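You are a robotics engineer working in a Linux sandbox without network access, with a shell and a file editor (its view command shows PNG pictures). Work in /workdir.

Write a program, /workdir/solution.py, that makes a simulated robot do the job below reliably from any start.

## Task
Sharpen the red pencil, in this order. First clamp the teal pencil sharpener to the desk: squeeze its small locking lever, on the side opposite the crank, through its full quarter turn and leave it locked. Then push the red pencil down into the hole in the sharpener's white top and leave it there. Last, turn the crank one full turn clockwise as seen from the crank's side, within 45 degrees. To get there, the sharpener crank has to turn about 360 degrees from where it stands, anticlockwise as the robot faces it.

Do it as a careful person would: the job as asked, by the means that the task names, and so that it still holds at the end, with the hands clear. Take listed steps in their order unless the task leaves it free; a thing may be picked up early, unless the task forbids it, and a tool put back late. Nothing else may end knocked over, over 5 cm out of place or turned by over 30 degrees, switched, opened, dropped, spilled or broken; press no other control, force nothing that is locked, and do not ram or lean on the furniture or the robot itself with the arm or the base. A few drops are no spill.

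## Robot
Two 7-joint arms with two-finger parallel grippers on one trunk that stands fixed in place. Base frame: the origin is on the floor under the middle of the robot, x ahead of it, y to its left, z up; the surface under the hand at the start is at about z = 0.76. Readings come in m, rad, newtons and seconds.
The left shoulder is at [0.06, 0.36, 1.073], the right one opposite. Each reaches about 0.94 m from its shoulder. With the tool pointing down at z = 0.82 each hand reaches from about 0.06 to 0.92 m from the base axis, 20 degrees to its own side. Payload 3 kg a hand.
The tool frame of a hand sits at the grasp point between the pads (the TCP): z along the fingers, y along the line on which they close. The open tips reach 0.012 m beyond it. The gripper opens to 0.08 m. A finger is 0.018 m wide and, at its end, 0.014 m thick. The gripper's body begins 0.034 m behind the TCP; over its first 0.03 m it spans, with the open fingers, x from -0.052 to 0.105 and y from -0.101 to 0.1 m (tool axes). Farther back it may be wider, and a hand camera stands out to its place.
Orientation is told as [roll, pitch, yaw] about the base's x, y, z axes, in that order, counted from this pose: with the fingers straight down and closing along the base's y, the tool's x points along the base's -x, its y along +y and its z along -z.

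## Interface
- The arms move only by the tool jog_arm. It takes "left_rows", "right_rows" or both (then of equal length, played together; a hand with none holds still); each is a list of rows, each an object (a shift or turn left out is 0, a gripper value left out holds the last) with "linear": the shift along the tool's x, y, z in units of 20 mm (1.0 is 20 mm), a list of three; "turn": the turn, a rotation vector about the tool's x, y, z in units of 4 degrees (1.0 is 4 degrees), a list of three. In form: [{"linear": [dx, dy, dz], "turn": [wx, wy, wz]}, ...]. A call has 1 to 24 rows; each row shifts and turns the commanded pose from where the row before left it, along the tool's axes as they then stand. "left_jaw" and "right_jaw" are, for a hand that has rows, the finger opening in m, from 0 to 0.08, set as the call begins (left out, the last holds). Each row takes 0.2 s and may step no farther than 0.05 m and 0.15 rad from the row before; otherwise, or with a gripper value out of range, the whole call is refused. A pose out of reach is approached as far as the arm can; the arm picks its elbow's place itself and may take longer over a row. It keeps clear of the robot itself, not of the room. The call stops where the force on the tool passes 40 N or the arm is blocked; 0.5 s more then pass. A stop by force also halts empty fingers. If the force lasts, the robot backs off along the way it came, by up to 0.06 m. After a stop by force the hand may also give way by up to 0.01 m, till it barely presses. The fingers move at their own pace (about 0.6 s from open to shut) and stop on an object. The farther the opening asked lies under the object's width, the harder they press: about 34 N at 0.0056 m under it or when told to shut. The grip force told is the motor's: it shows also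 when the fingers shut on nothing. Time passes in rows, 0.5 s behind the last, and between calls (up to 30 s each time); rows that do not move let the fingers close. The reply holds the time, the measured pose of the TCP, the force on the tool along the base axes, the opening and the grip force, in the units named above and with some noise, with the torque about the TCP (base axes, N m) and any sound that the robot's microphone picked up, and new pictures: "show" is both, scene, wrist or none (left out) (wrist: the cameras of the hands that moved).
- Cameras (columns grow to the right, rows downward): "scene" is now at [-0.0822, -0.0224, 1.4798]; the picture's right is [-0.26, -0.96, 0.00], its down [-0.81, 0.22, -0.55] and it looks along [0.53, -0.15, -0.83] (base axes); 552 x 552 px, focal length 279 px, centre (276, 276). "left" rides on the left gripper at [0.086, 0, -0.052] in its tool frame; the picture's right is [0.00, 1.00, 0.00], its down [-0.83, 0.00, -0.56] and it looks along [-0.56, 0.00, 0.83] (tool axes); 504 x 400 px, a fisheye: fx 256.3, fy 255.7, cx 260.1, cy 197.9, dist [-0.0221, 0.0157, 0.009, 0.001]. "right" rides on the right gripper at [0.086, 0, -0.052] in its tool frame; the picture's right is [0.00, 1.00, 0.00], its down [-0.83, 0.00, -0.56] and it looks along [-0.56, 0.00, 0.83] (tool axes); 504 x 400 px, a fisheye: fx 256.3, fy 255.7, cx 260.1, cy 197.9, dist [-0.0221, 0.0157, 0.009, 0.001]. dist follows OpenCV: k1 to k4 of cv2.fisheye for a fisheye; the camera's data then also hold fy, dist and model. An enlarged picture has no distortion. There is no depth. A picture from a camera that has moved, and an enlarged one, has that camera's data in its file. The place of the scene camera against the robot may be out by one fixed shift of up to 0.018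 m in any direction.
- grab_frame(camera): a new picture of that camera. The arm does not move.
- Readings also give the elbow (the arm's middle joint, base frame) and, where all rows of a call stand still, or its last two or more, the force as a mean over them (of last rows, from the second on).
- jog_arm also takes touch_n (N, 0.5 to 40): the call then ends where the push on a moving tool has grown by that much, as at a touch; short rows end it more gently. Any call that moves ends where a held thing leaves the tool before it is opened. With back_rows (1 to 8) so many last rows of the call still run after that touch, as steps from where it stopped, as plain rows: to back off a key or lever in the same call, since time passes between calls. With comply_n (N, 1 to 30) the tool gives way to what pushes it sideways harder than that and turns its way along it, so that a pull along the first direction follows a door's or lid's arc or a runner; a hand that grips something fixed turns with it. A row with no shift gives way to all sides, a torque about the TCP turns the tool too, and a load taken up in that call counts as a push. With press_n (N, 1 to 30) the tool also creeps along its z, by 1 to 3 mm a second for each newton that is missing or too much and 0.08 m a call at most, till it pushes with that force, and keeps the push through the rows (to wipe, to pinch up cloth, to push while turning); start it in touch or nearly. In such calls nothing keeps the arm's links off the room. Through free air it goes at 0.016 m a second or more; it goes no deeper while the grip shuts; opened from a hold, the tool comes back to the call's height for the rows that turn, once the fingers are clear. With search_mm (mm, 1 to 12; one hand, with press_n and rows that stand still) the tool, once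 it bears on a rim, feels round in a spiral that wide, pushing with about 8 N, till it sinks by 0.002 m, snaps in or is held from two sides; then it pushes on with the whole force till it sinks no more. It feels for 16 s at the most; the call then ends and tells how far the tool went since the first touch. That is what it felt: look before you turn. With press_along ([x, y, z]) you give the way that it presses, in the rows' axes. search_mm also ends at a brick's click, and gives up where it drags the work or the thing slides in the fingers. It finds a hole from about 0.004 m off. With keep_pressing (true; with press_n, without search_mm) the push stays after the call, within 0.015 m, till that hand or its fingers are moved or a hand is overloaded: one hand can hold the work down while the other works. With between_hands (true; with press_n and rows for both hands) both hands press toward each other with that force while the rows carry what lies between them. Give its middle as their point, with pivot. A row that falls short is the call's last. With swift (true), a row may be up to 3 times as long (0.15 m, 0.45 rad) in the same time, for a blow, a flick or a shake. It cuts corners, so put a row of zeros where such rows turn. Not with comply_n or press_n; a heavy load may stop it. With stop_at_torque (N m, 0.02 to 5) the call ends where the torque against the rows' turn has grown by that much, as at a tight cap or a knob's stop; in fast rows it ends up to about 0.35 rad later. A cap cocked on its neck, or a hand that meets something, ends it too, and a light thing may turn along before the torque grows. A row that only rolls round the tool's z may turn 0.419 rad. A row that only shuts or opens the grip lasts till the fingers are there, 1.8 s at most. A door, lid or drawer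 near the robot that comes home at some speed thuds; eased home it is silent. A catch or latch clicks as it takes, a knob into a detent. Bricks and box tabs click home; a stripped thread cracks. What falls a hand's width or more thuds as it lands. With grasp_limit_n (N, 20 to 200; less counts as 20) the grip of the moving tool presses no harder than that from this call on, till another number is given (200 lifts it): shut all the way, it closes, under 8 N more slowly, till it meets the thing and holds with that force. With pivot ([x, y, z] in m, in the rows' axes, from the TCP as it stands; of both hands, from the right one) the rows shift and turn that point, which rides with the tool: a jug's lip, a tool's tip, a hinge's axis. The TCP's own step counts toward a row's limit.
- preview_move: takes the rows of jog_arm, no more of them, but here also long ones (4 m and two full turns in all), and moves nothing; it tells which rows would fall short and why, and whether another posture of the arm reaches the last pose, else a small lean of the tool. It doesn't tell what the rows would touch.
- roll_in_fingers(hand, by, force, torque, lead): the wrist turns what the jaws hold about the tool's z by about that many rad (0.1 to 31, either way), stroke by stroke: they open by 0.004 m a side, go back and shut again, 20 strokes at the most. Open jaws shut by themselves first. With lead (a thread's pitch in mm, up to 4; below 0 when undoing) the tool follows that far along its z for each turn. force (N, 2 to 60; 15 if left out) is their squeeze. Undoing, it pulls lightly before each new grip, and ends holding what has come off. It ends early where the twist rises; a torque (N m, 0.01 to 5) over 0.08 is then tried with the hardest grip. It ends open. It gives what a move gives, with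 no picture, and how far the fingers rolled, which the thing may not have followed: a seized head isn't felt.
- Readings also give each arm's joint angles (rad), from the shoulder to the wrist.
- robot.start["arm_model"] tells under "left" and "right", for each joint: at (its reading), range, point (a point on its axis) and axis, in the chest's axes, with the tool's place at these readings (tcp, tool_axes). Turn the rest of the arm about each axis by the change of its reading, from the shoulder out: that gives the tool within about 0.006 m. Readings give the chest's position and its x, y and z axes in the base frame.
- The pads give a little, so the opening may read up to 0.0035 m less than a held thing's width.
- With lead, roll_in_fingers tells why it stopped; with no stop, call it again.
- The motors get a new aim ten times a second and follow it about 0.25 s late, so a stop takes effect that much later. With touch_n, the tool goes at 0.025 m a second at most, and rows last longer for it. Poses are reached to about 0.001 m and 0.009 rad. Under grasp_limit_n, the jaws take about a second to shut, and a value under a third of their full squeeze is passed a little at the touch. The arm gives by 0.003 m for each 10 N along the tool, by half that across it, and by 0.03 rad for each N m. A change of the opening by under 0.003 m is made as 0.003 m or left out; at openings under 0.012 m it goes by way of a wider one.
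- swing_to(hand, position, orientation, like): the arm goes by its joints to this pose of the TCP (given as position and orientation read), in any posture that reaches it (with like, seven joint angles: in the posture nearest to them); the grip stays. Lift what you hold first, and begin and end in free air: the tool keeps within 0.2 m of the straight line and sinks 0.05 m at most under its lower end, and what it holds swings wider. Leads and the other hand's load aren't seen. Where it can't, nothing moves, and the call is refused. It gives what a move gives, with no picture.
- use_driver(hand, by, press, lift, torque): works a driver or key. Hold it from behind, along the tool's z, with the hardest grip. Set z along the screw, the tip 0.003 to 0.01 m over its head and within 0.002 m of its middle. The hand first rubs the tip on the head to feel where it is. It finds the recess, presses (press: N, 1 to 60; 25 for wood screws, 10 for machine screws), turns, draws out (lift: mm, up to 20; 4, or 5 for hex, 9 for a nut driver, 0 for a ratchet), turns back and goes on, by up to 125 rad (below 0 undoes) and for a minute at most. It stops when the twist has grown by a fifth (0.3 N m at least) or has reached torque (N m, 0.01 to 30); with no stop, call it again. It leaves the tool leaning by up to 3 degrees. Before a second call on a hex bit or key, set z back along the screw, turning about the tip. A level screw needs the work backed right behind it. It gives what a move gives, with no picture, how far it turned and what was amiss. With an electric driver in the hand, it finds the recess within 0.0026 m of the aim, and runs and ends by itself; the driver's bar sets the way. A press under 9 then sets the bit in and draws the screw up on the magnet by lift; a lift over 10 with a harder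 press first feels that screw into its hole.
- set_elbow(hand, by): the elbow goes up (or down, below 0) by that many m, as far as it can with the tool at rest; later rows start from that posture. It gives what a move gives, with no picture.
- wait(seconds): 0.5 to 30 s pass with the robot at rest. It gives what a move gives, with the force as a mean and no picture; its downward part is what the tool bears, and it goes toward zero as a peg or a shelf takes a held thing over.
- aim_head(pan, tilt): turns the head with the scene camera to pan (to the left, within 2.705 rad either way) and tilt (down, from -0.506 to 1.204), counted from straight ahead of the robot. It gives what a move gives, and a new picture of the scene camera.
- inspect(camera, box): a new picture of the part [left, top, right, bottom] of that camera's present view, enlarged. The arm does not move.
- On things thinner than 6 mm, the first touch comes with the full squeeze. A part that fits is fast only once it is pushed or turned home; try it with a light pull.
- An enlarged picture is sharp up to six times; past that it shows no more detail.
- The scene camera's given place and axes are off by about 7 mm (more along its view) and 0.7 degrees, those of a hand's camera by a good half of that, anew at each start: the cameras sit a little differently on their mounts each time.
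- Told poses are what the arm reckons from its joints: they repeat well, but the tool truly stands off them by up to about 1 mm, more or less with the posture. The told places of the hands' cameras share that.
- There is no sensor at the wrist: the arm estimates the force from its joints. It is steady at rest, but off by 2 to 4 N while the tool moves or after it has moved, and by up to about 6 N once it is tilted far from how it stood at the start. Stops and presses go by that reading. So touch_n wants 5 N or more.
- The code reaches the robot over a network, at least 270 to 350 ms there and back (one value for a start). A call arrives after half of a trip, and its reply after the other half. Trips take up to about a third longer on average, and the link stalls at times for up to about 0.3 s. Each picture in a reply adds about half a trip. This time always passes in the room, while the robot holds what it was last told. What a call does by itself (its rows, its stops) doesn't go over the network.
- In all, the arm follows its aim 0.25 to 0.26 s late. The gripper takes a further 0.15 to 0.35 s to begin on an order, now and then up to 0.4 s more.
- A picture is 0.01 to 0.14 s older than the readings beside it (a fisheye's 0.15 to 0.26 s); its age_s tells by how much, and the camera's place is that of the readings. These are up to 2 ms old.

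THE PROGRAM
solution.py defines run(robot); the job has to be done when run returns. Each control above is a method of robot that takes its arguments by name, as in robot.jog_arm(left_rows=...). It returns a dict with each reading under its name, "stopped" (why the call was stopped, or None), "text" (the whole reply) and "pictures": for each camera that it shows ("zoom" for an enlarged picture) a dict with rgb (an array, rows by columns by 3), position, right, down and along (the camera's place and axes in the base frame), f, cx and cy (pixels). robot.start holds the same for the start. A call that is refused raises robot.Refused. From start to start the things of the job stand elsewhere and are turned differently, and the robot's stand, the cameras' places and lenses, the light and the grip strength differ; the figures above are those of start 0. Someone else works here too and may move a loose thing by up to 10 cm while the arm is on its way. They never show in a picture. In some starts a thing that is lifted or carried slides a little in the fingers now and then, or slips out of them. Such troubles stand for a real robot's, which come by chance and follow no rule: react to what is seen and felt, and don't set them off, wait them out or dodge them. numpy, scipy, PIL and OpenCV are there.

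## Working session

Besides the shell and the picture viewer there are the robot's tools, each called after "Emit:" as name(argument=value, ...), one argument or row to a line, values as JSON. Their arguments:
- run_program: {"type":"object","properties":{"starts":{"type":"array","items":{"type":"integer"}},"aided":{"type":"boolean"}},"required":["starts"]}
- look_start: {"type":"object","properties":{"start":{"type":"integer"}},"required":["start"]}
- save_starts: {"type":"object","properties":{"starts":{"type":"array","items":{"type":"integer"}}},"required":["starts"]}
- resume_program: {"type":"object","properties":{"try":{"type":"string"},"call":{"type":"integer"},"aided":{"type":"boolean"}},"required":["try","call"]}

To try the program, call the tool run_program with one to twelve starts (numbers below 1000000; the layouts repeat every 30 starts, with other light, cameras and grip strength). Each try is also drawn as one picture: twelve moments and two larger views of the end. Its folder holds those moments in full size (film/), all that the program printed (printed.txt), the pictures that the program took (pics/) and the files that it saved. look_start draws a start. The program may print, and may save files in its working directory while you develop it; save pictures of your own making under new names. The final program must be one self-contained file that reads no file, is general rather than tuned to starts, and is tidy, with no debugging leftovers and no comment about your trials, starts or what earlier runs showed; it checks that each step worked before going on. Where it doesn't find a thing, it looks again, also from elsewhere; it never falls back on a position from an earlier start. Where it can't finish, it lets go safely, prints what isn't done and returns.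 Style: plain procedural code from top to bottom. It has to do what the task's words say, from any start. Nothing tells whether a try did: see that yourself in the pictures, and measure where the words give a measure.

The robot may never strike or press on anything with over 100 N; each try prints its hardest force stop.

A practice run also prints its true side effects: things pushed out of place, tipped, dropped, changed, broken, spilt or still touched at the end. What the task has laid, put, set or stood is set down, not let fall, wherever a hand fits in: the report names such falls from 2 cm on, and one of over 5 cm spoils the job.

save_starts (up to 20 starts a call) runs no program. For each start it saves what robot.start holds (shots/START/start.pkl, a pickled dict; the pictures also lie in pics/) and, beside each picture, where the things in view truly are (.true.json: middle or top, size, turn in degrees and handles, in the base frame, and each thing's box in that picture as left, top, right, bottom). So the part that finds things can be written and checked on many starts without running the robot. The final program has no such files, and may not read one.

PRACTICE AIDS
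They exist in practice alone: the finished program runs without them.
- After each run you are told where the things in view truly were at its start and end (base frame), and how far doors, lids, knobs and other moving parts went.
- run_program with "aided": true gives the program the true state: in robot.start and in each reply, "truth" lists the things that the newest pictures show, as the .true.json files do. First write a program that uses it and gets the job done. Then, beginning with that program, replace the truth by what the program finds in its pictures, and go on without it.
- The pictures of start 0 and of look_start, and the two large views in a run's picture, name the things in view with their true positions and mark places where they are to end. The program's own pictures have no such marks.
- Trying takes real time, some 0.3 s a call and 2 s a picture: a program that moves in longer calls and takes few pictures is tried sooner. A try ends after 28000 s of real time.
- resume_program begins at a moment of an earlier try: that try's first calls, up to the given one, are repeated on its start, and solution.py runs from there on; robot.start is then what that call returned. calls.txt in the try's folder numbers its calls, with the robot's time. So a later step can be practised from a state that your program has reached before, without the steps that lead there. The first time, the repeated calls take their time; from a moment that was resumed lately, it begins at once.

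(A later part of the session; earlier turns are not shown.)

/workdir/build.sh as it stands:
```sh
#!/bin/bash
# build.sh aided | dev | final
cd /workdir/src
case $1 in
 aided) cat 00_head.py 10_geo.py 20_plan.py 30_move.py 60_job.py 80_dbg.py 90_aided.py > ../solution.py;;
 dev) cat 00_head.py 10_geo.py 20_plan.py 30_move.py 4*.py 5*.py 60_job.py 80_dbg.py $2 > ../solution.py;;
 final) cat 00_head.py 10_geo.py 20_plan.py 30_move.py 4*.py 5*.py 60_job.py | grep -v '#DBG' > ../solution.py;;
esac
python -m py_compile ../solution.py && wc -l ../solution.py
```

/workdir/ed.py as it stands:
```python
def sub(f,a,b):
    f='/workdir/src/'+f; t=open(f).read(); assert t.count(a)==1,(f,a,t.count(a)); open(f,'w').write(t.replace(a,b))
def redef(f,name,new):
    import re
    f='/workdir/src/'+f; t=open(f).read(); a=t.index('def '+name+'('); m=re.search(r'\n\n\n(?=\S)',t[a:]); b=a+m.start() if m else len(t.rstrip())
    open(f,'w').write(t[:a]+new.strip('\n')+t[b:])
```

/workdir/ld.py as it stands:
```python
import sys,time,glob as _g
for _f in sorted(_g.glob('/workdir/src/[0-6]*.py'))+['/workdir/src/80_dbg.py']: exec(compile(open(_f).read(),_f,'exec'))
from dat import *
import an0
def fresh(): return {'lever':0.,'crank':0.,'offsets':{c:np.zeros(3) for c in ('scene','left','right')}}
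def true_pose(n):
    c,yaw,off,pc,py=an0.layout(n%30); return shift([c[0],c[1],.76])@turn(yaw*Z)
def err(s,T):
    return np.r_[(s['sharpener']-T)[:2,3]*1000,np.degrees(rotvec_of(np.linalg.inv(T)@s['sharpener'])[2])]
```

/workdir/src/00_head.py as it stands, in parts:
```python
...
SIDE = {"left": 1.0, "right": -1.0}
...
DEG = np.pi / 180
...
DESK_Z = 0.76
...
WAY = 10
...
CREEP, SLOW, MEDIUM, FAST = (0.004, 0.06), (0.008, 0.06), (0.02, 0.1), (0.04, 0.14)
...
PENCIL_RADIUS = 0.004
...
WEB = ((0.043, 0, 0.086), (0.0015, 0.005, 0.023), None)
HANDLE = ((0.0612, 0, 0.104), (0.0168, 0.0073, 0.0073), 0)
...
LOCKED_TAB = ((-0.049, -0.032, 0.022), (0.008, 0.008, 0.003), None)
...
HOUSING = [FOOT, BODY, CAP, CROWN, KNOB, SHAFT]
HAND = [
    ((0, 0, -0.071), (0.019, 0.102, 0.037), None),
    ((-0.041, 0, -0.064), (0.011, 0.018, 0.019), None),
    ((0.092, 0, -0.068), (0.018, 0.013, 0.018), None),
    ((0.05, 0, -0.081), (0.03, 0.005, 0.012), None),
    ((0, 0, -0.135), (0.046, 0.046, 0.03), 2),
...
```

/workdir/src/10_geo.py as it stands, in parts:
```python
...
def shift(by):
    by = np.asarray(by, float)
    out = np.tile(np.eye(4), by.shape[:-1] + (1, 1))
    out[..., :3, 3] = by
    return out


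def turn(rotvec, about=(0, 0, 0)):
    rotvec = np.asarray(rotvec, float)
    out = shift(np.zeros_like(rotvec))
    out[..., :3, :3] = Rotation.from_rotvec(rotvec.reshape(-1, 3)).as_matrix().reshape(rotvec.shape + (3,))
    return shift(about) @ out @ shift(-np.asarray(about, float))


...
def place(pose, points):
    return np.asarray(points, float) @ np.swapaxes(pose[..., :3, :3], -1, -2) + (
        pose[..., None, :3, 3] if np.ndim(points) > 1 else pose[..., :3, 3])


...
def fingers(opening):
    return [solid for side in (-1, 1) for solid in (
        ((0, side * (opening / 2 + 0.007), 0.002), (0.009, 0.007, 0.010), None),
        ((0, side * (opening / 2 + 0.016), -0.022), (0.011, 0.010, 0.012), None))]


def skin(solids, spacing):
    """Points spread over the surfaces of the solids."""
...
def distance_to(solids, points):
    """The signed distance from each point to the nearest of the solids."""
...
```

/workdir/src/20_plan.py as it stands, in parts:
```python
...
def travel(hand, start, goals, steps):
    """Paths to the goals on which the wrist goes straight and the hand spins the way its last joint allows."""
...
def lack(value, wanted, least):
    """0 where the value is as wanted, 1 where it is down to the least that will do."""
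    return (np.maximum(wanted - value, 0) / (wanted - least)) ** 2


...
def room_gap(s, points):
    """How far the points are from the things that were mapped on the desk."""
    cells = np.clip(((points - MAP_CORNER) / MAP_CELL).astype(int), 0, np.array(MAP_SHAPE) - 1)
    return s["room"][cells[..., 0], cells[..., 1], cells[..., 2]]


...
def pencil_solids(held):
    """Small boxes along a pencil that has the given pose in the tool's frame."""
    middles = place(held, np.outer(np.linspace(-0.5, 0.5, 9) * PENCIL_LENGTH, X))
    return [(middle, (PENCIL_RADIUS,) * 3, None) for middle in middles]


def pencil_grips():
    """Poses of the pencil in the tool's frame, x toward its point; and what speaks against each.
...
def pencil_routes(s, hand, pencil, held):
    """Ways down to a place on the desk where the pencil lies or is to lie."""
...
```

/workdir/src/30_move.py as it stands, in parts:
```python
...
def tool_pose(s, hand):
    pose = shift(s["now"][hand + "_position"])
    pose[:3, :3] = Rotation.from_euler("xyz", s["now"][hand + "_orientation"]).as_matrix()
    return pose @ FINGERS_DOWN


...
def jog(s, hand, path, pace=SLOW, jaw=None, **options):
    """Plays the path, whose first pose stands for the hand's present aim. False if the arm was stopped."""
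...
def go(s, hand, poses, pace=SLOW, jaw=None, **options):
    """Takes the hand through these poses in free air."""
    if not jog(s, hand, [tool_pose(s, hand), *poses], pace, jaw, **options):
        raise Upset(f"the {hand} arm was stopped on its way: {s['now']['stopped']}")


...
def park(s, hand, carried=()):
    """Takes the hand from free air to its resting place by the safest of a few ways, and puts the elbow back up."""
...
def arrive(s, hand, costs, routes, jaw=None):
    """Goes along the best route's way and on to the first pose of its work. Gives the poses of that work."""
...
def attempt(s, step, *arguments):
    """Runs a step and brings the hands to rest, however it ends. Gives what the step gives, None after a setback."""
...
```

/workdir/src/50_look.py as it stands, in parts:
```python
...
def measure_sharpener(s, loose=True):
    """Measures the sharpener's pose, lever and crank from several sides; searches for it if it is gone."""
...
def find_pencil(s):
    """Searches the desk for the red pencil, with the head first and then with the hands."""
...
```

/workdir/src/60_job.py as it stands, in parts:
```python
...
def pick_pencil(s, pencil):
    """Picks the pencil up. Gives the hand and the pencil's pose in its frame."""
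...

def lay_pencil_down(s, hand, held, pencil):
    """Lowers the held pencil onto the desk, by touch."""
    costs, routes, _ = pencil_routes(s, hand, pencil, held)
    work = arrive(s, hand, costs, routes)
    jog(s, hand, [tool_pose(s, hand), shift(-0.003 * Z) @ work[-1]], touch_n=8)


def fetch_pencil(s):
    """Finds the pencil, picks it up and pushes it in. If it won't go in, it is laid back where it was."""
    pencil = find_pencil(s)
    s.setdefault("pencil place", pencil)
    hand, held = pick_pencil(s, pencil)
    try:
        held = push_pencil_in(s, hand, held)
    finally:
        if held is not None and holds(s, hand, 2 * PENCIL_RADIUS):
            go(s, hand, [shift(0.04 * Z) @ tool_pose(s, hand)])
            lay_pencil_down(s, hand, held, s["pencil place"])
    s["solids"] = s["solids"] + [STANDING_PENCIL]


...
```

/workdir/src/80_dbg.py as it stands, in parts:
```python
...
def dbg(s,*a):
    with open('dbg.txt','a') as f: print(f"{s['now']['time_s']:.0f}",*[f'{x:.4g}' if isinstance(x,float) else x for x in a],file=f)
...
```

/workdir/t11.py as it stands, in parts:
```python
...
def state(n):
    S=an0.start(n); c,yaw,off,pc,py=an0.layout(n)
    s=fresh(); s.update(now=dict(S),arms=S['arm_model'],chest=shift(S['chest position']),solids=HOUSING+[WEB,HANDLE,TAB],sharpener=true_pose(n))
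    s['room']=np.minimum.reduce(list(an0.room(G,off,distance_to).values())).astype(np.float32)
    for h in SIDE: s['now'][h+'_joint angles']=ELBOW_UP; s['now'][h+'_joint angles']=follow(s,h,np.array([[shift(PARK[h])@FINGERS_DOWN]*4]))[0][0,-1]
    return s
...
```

```bash
cd /workdir && cat > t32.py <<'EOF'
from t11 import *
def one(k):
    rng=np.random.default_rng(k); n=[2,15,21,9,4,26,11,17][k%8]
    s=state(n); s['missed']=[]; s['solids']=HOUSING+[WEB,HANDLE,LOCKED_TAB]
    c=s['sharpener'][:3,3]
    while True:
        a=rng.uniform(-2.2,2.2)+np.pi; r=rng.uniform(.056,.15)
        pencil=shift([c[0]+r*np.cos(a),c[1]+r*np.sin(a),.764])@turn(rng.uniform(0,6.3)*Z)
        P=place(pencil,np.outer(np.linspace(-.074,.074,30),X)); d=np.linalg.norm((P-c)[:,:2],axis=1).min()
        if d>.056 and room_gap(s,P).min()>.005: break
    t=time.time()
    picks=[(dr,hand,held,pencil_routes(s,hand,pencil,held)[0][0]) for (held,dr),hand in itertools.product(pencil_grips(),SIDE)]
    flat=min(p[3] for p in picks[:24]); b=min(picks,key=lambda p:p[0]+p[3]); ins=min(p[3] for i,p in enumerate(picks) if i%24<16)
    print(f'{k} L{n} r{r*1000:.0f} az{np.degrees(a)-180:.0f} d{d*1000:.0f} flat {min(flat,99):.1f} any {min(p[3] for p in picks):.1f} insertable {min(ins,99):.1f} best {b[1]} {b[2][0,3]*1000:.0f} {b[2][2,0]:.1f} {b[3]:.1f}  t{time.time()-t:.0f}',flush=True)
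if __name__=='__main__':
    with mp.Pool(2) as p: p.map(one,range(64),1)
EOF
OMP_NUM_THREADS=1 timeout 575 python t32.py
```

```text
0 L2 r132 az-122 d132 flat 0.0 any 0.0 insertable 0.0 best left -59 0.2 0.0  t7
1 L15 r145 az3 d112 flat 0.0 any 0.0 insertable 0.0 best left 40 0.0 0.0  t10
2 L21 r147 az34 d94 flat 0.0 any 0.0 insertable 0.0 best right 25 0.0 0.4  t8
3 L9 r71 az-5 d71 flat 12.6 any 0.2 insertable 0.2 best left -59 0.2 0.2  t8
4 L4 r104 az112 d91 flat 0.6 any 0.6 insertable 22.1 best left 20 0.0 0.6  t9
5 L26 r132 az77 d125 flat 0.0 any 0.0 insertable 0.0 best left 20 0.0 0.0  t8
6 L11 r88 az10 d74 flat 0.0 any 0.0 insertable 51.7 best left -52 0.0 0.0  t8
7 L17 r140 az32 d131 flat 0.0 any 0.0 insertable 0.0 best left 52 0.0 0.0  t7
9 L15 r83 az93 d68 flat 0.0 any 0.0 insertable 74.5 best left -52 0.0 0.0  t7
8 L2 r149 az-44 d84 flat 0.0 any 0.0 insertable 0.0 best left 40 0.0 0.1  t8
10 L21 r104 az-88 d70 flat 0.0 any 0.0 insertable 0.0 best left 9 -0.2 0.0  t8
11 L9 r103 az-94 d78 flat 0.0 any 0.0 insertable 0.0 best left -40 0.0 0.0  t9
12 L4 r145 az-63 d111 flat 0.0 any 0.0 insertable 0.0 best left 25 0.0 0.0  t8
13 L26 r136 az92 d72 flat 0.1 any 0.0 insertable 0.1 best right 40 0.0 0.1  t8
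15 L17 r133 az49 d129 flat 0.0 any 0.0 insertable 0.0 best left 40 0.0 0.0  t8
14 L11 r116 az91 d111 flat 0.4 any 0.0 insertable 90.1 best left 52 0.0 0.4  t12
16 L2 r114 az-38 d83 flat 0.0 any 0.0 insertable 0.0 best left -40 0.0 0.0  t8
17 L15 r71 az87 d65 flat 0.0 any 0.0 insertable 99.0 best left -52 0.0 0.0  t8
18 L21 r123 az-25 d99 flat 0.0 any 0.0 insertable 0.2 best right -10 0.0 0.4  t9
19 L9 r143 az-20 d125 flat 0.0 any 0.0 insertable 0.0 best left 10 0.0 0.0  t8
20 L4 r99 az-55 d98 flat 0.8 any 0.0 insertable 0.9 best left -51 -0.2 0.0  t7
21 L26 r115 az-104 d114 flat 34.2 any 0.1 insertable 0.1 best right 55 0.4 0.1  t7
22 L11 r75 az-34 d68 flat 0.0 any 0.0 insertable 0.0 best right -40 0.2 0.0  t9
23 L17 r117 az-97 d84 flat 0.0 any 0.0 insertable 0.0 best left -40 0.0 0.0  t9
24 L2 r94 az-43 d89 flat 0.0 any 0.0 insertable 99.0 best left -52 0.0 0.0  t10
25 L15 r130 az124 d128 flat 2.6 any 2.0 insertable 2.0 best left -40 0.0 2.6  t8
26 L21 r132 az54 d84 flat 0.0 any 0.0 insertable 0.0 best left 9 -0.2 0.0  t7
27 L9 r144 az-44 d88 flat 0.0 any 0.0 insertable 0.0 best left -40 0.0 0.0  t7
28 L4 r139 az89 d67 flat 0.0 any 0.0 insertable 0.0 best right 9 -0.2 0.0  t7
29 L26 r104 az-113 d89 flat 0.0 any 0.0 insertable 0.0 best left -40 0.0 0.2  t7
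31 L17 r120 az-7 d57 flat 0.0 any 0.0 insertable 0.0 best left -40 0.0 0.0  t8
30 L11 r96 az-67 d95 flat 0.7 any 0.0 insertable 1.1 best left -51 -0.2 0.0  t8
32 L2 r110 az-86 d74 flat 0.0 any 0.0 insertable 1.9 best left -52 0.0 0.0  t9
33 L15 r88 az-98 d86 flat 8.6 any 0.0 insertable 9.1 best left -51 -0.2 0.2  t8
34 L21 r138 az-125 d86 flat 0.0 any 0.0 insertable 0.0 best left 40 0.0 0.4  t9
35 L9 r65 az113 d60 flat 8.7 any 8.7 insertable 60.2 best left -52 0.0 8.7  t10
36 L4 r93 az-81 d64 flat 0.0 any 0.0 insertable 0.0 best left -40 0.0 0.0  t7
37 L26 r118 az51 d62 flat 0.0 any 0.0 insertable 0.0 best left -40 0.0 0.0  t7
39 L17 r107 az0 d80 flat 0.0 any 0.0 insertable 0.0 best left 40 0.0 0.0  t7
38 L11 r79 az-4 d79 flat 21.2 any 2.6 insertable 2.6 best left 55 0.4 2.6  t7
40 L2 r121 az58 d119 flat 0.0 any 0.0 insertable 0.0 best left -40 0.0 0.0  t7
41 L15 r128 az114 d120 flat 1.6 any 0.8 insertable 0.8 best left -40 0.0 1.7  t8
42 L21 r97 az69 d85 flat 0.0 any 0.0 insertable 39.7 best left 52 0.0 0.0  t8
43 L9 r81 az63 d81 flat 4.5 any 4.5 insertable 4.5 best left 60 0.0 4.5  t10
44 L4 r80 az-95 d71 flat 0.0 any 0.0 insertable 99.0 best left -52 0.0 0.0  t8
45 L26 r106 az18 d103 flat 0.0 any 0.0 insertable 59.5 best left 52 0.0 0.0  t6
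46 L11 r144 az31 d70 flat 0.0 any 0.0 insertable 0.0 best left 40 0.0 0.0  t9
47 L17 r127 az61 d121 flat 41.4 any 0.1 insertable 89.6 best left -51 -0.2 0.2  t7
48 L2 r112 az-28 d65 flat 0.0 any 0.0 insertable 0.0 best left 25 0.0 0.3  t9
49 L15 r118 az31 d61 flat 0.0 any 0.0 insertable 0.0 best left -40 0.0 0.0  t13
50 L21 r134 az72 d110 flat 0.0 any 0.0 insertable 0.0 best left 10 0.0 0.0  t8
51 L9 r130 az-70 d78 flat 0.0 any 0.0 insertable 0.0 best left 40 0.0 0.1  t9
52 L4 r108 az-124 d98 flat 0.0 any 0.0 insertable 5.3 best left 52 0.0 0.0  t8
53 L26 r124 az-123 d110 flat 0.0 any 0.0 insertable 20.2 best left -20 0.0 0.0  t11
54 L11 r105 az-70 d104 flat 0.9 any 0.0 insertable 5.9 best left -51 -0.2 0.0  t8
55 L17 r138 az84 d64 flat 0.0 any 0.0 insertable 0.2 best left 40 0.0 0.7  t9
56 L2 r59 az-60 d59 flat 86.1 any 4.2 insertable 42.9 best left 48 -0.4 4.2  t13
57 L15 r100 az46 d98 flat 0.0 any 0.0 insertable 19.8 best left 52 0.0 0.0  t8
58 L21 r139 az-48 d100 flat 0.0 any 0.0 insertable 0.0 best left 25 0.0 0.0  t12
59 L9 r134 az22 d69 flat 0.0 any 0.0 insertable 0.0 best right -40 0.0 0.0  t8
61 L26 r129 az-32 d128 flat 0.0 any 0.0 insertable 0.0 best left -60 0.0 0.0  t7
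60 L4 r137 az124 d133 flat 1.7 any 0.7 insertable 0.7 best left 39 -0.2 0.7  t8
62 L11 r126 az28 d122 flat 39.6 any 0.0 insertable 53.8 best right -51 -0.2 0.1  t9
63 L17 r149 az15 d124 flat 0.0 any 0.0 insertable 0.0 best left 40 0.0 0.0  t8
```

```bash
cd /workdir && cat > e3.py <<'EOF'
from ed import *
redef('60_job.py','lay_pencil_down','''
def lay_pencil_down(s, hand, held):
    """Lowers the held pencil by touch onto a free part of the desk."""
    options = []
    for across, yaw in itertools.product((-0.15, 0, 0.15), range(0, 360, 45)):
        spot = shift((0.36, across, DESK_Z + PENCIL_RADIUS)) @ turn(yaw * DEG * Z)
        costs, routes, _ = pencil_routes(s, hand, spot, held)
        options.append((costs + lack(np.linalg.norm((spot - s["sharpener"])[:2, 3]), 0.23, 0.15), routes))
    work = arrive(s, hand, *min(options, key=lambda option: option[0][0]))
    jog(s, hand, [tool_pose(s, hand), shift(-0.003 * Z) @ work[-1]], touch_n=8)
''')
sub('60_job.py','''If it won't go in, it is laid back where it was."""
    pencil = find_pencil(s)
    s.setdefault("pencil place", pencil)
    hand, held = pick_pencil(s, pencil)
''','''If it won't go in, it is laid down for a new grip."""
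    hand, held = pick_pencil(s, find_pencil(s))
''')
sub('60_job.py','lay_pencil_down(s, hand, held, s["pencil place"])','lay_pencil_down(s, hand, held)')
EOF
python e3.py; cat > src/94_near.py <<'EOF'


def put_near(s):
    global pencil_choice
    pencil = find_pencil(s)
    rng = np.random.default_rng(int(abs(s["sharpener"][1, 3]) * 1e6))
    c = s["sharpener"][:3, 3]
    grips = list(pencil_grips())
    for _ in range(400):
        a = rng.uniform(-2.0, 2.0) + np.pi; r = rng.uniform(.06, .135)
        spot = shift([c[0] + r * np.cos(a), c[1] + r * np.sin(a), .764]) @ turn(rng.uniform(0, 6.3) * Z)
        P = place(spot, np.outer(np.linspace(-.074, .074, 30), X)); d = np.linalg.norm((P - c)[:, :2], axis=1).min()
        if d < .058 or room_gap(s, P).min() < .02: continue
        def gap(held): return distance_to(s["solids"], place(np.linalg.inv(s["sharpener"]) @ spot @ np.linalg.inv(held), skin(HAND + fingers(.03), .01))).min()
        gaps = np.array([gap(h) for h, _ in grips])
        if gaps[:8].max() > 0.002 or gaps.max() < 0.009: continue
        if int(abs(c[0]) * 1e5) % 2 and gaps[8:12].max() > 0.002: continue
        opts = [(pencil_routes(s, hand, spot, grips[k][0])[0][0] + pencil_routes(s, hand, pencil, grips[k][0])[0][0], hand, k) for k in np.flatnonzero(gaps > .009) for hand in SIDE]
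        cost, hand, k = min(opts)
        if cost < 1.5: break
    held = grips[k][0]
    dbg(s, "PUT", spot[:2, 3] * 1000, r, d, hand, k, cost)
    keep_choice = pencil_choice
    pencil_choice = lambda s, p: (hand, held, *pencil_routes(s, hand, p, held)[:2])
    try:
        pick_pencil(s, pencil)
    finally:
        pencil_choice = keep_choice
    park(s, hand, pencil_solids(held))
    costs, routes, _ = pencil_routes(s, hand, spot, held)
    go(s, hand, [*travel(hand, tool_pose(s, hand), shift(0.1 * Z) @ routes[0, WAY], 8), routes[0, WAY]], MEDIUM)
    jog(s, hand, [tool_pose(s, hand), shift(-0.003 * Z) @ routes[0, -1]], touch_n=8)
    dbg(s, "LAID")
    return True


def clamp(s):
    measure_sharpener(s)
    for _ in range(3):
        if attempt(s, put_near): break


def turn_crank(s):
    pass
EOF
./build.sh dev 94_near.py
```

```text
1507 ../solution.py
```

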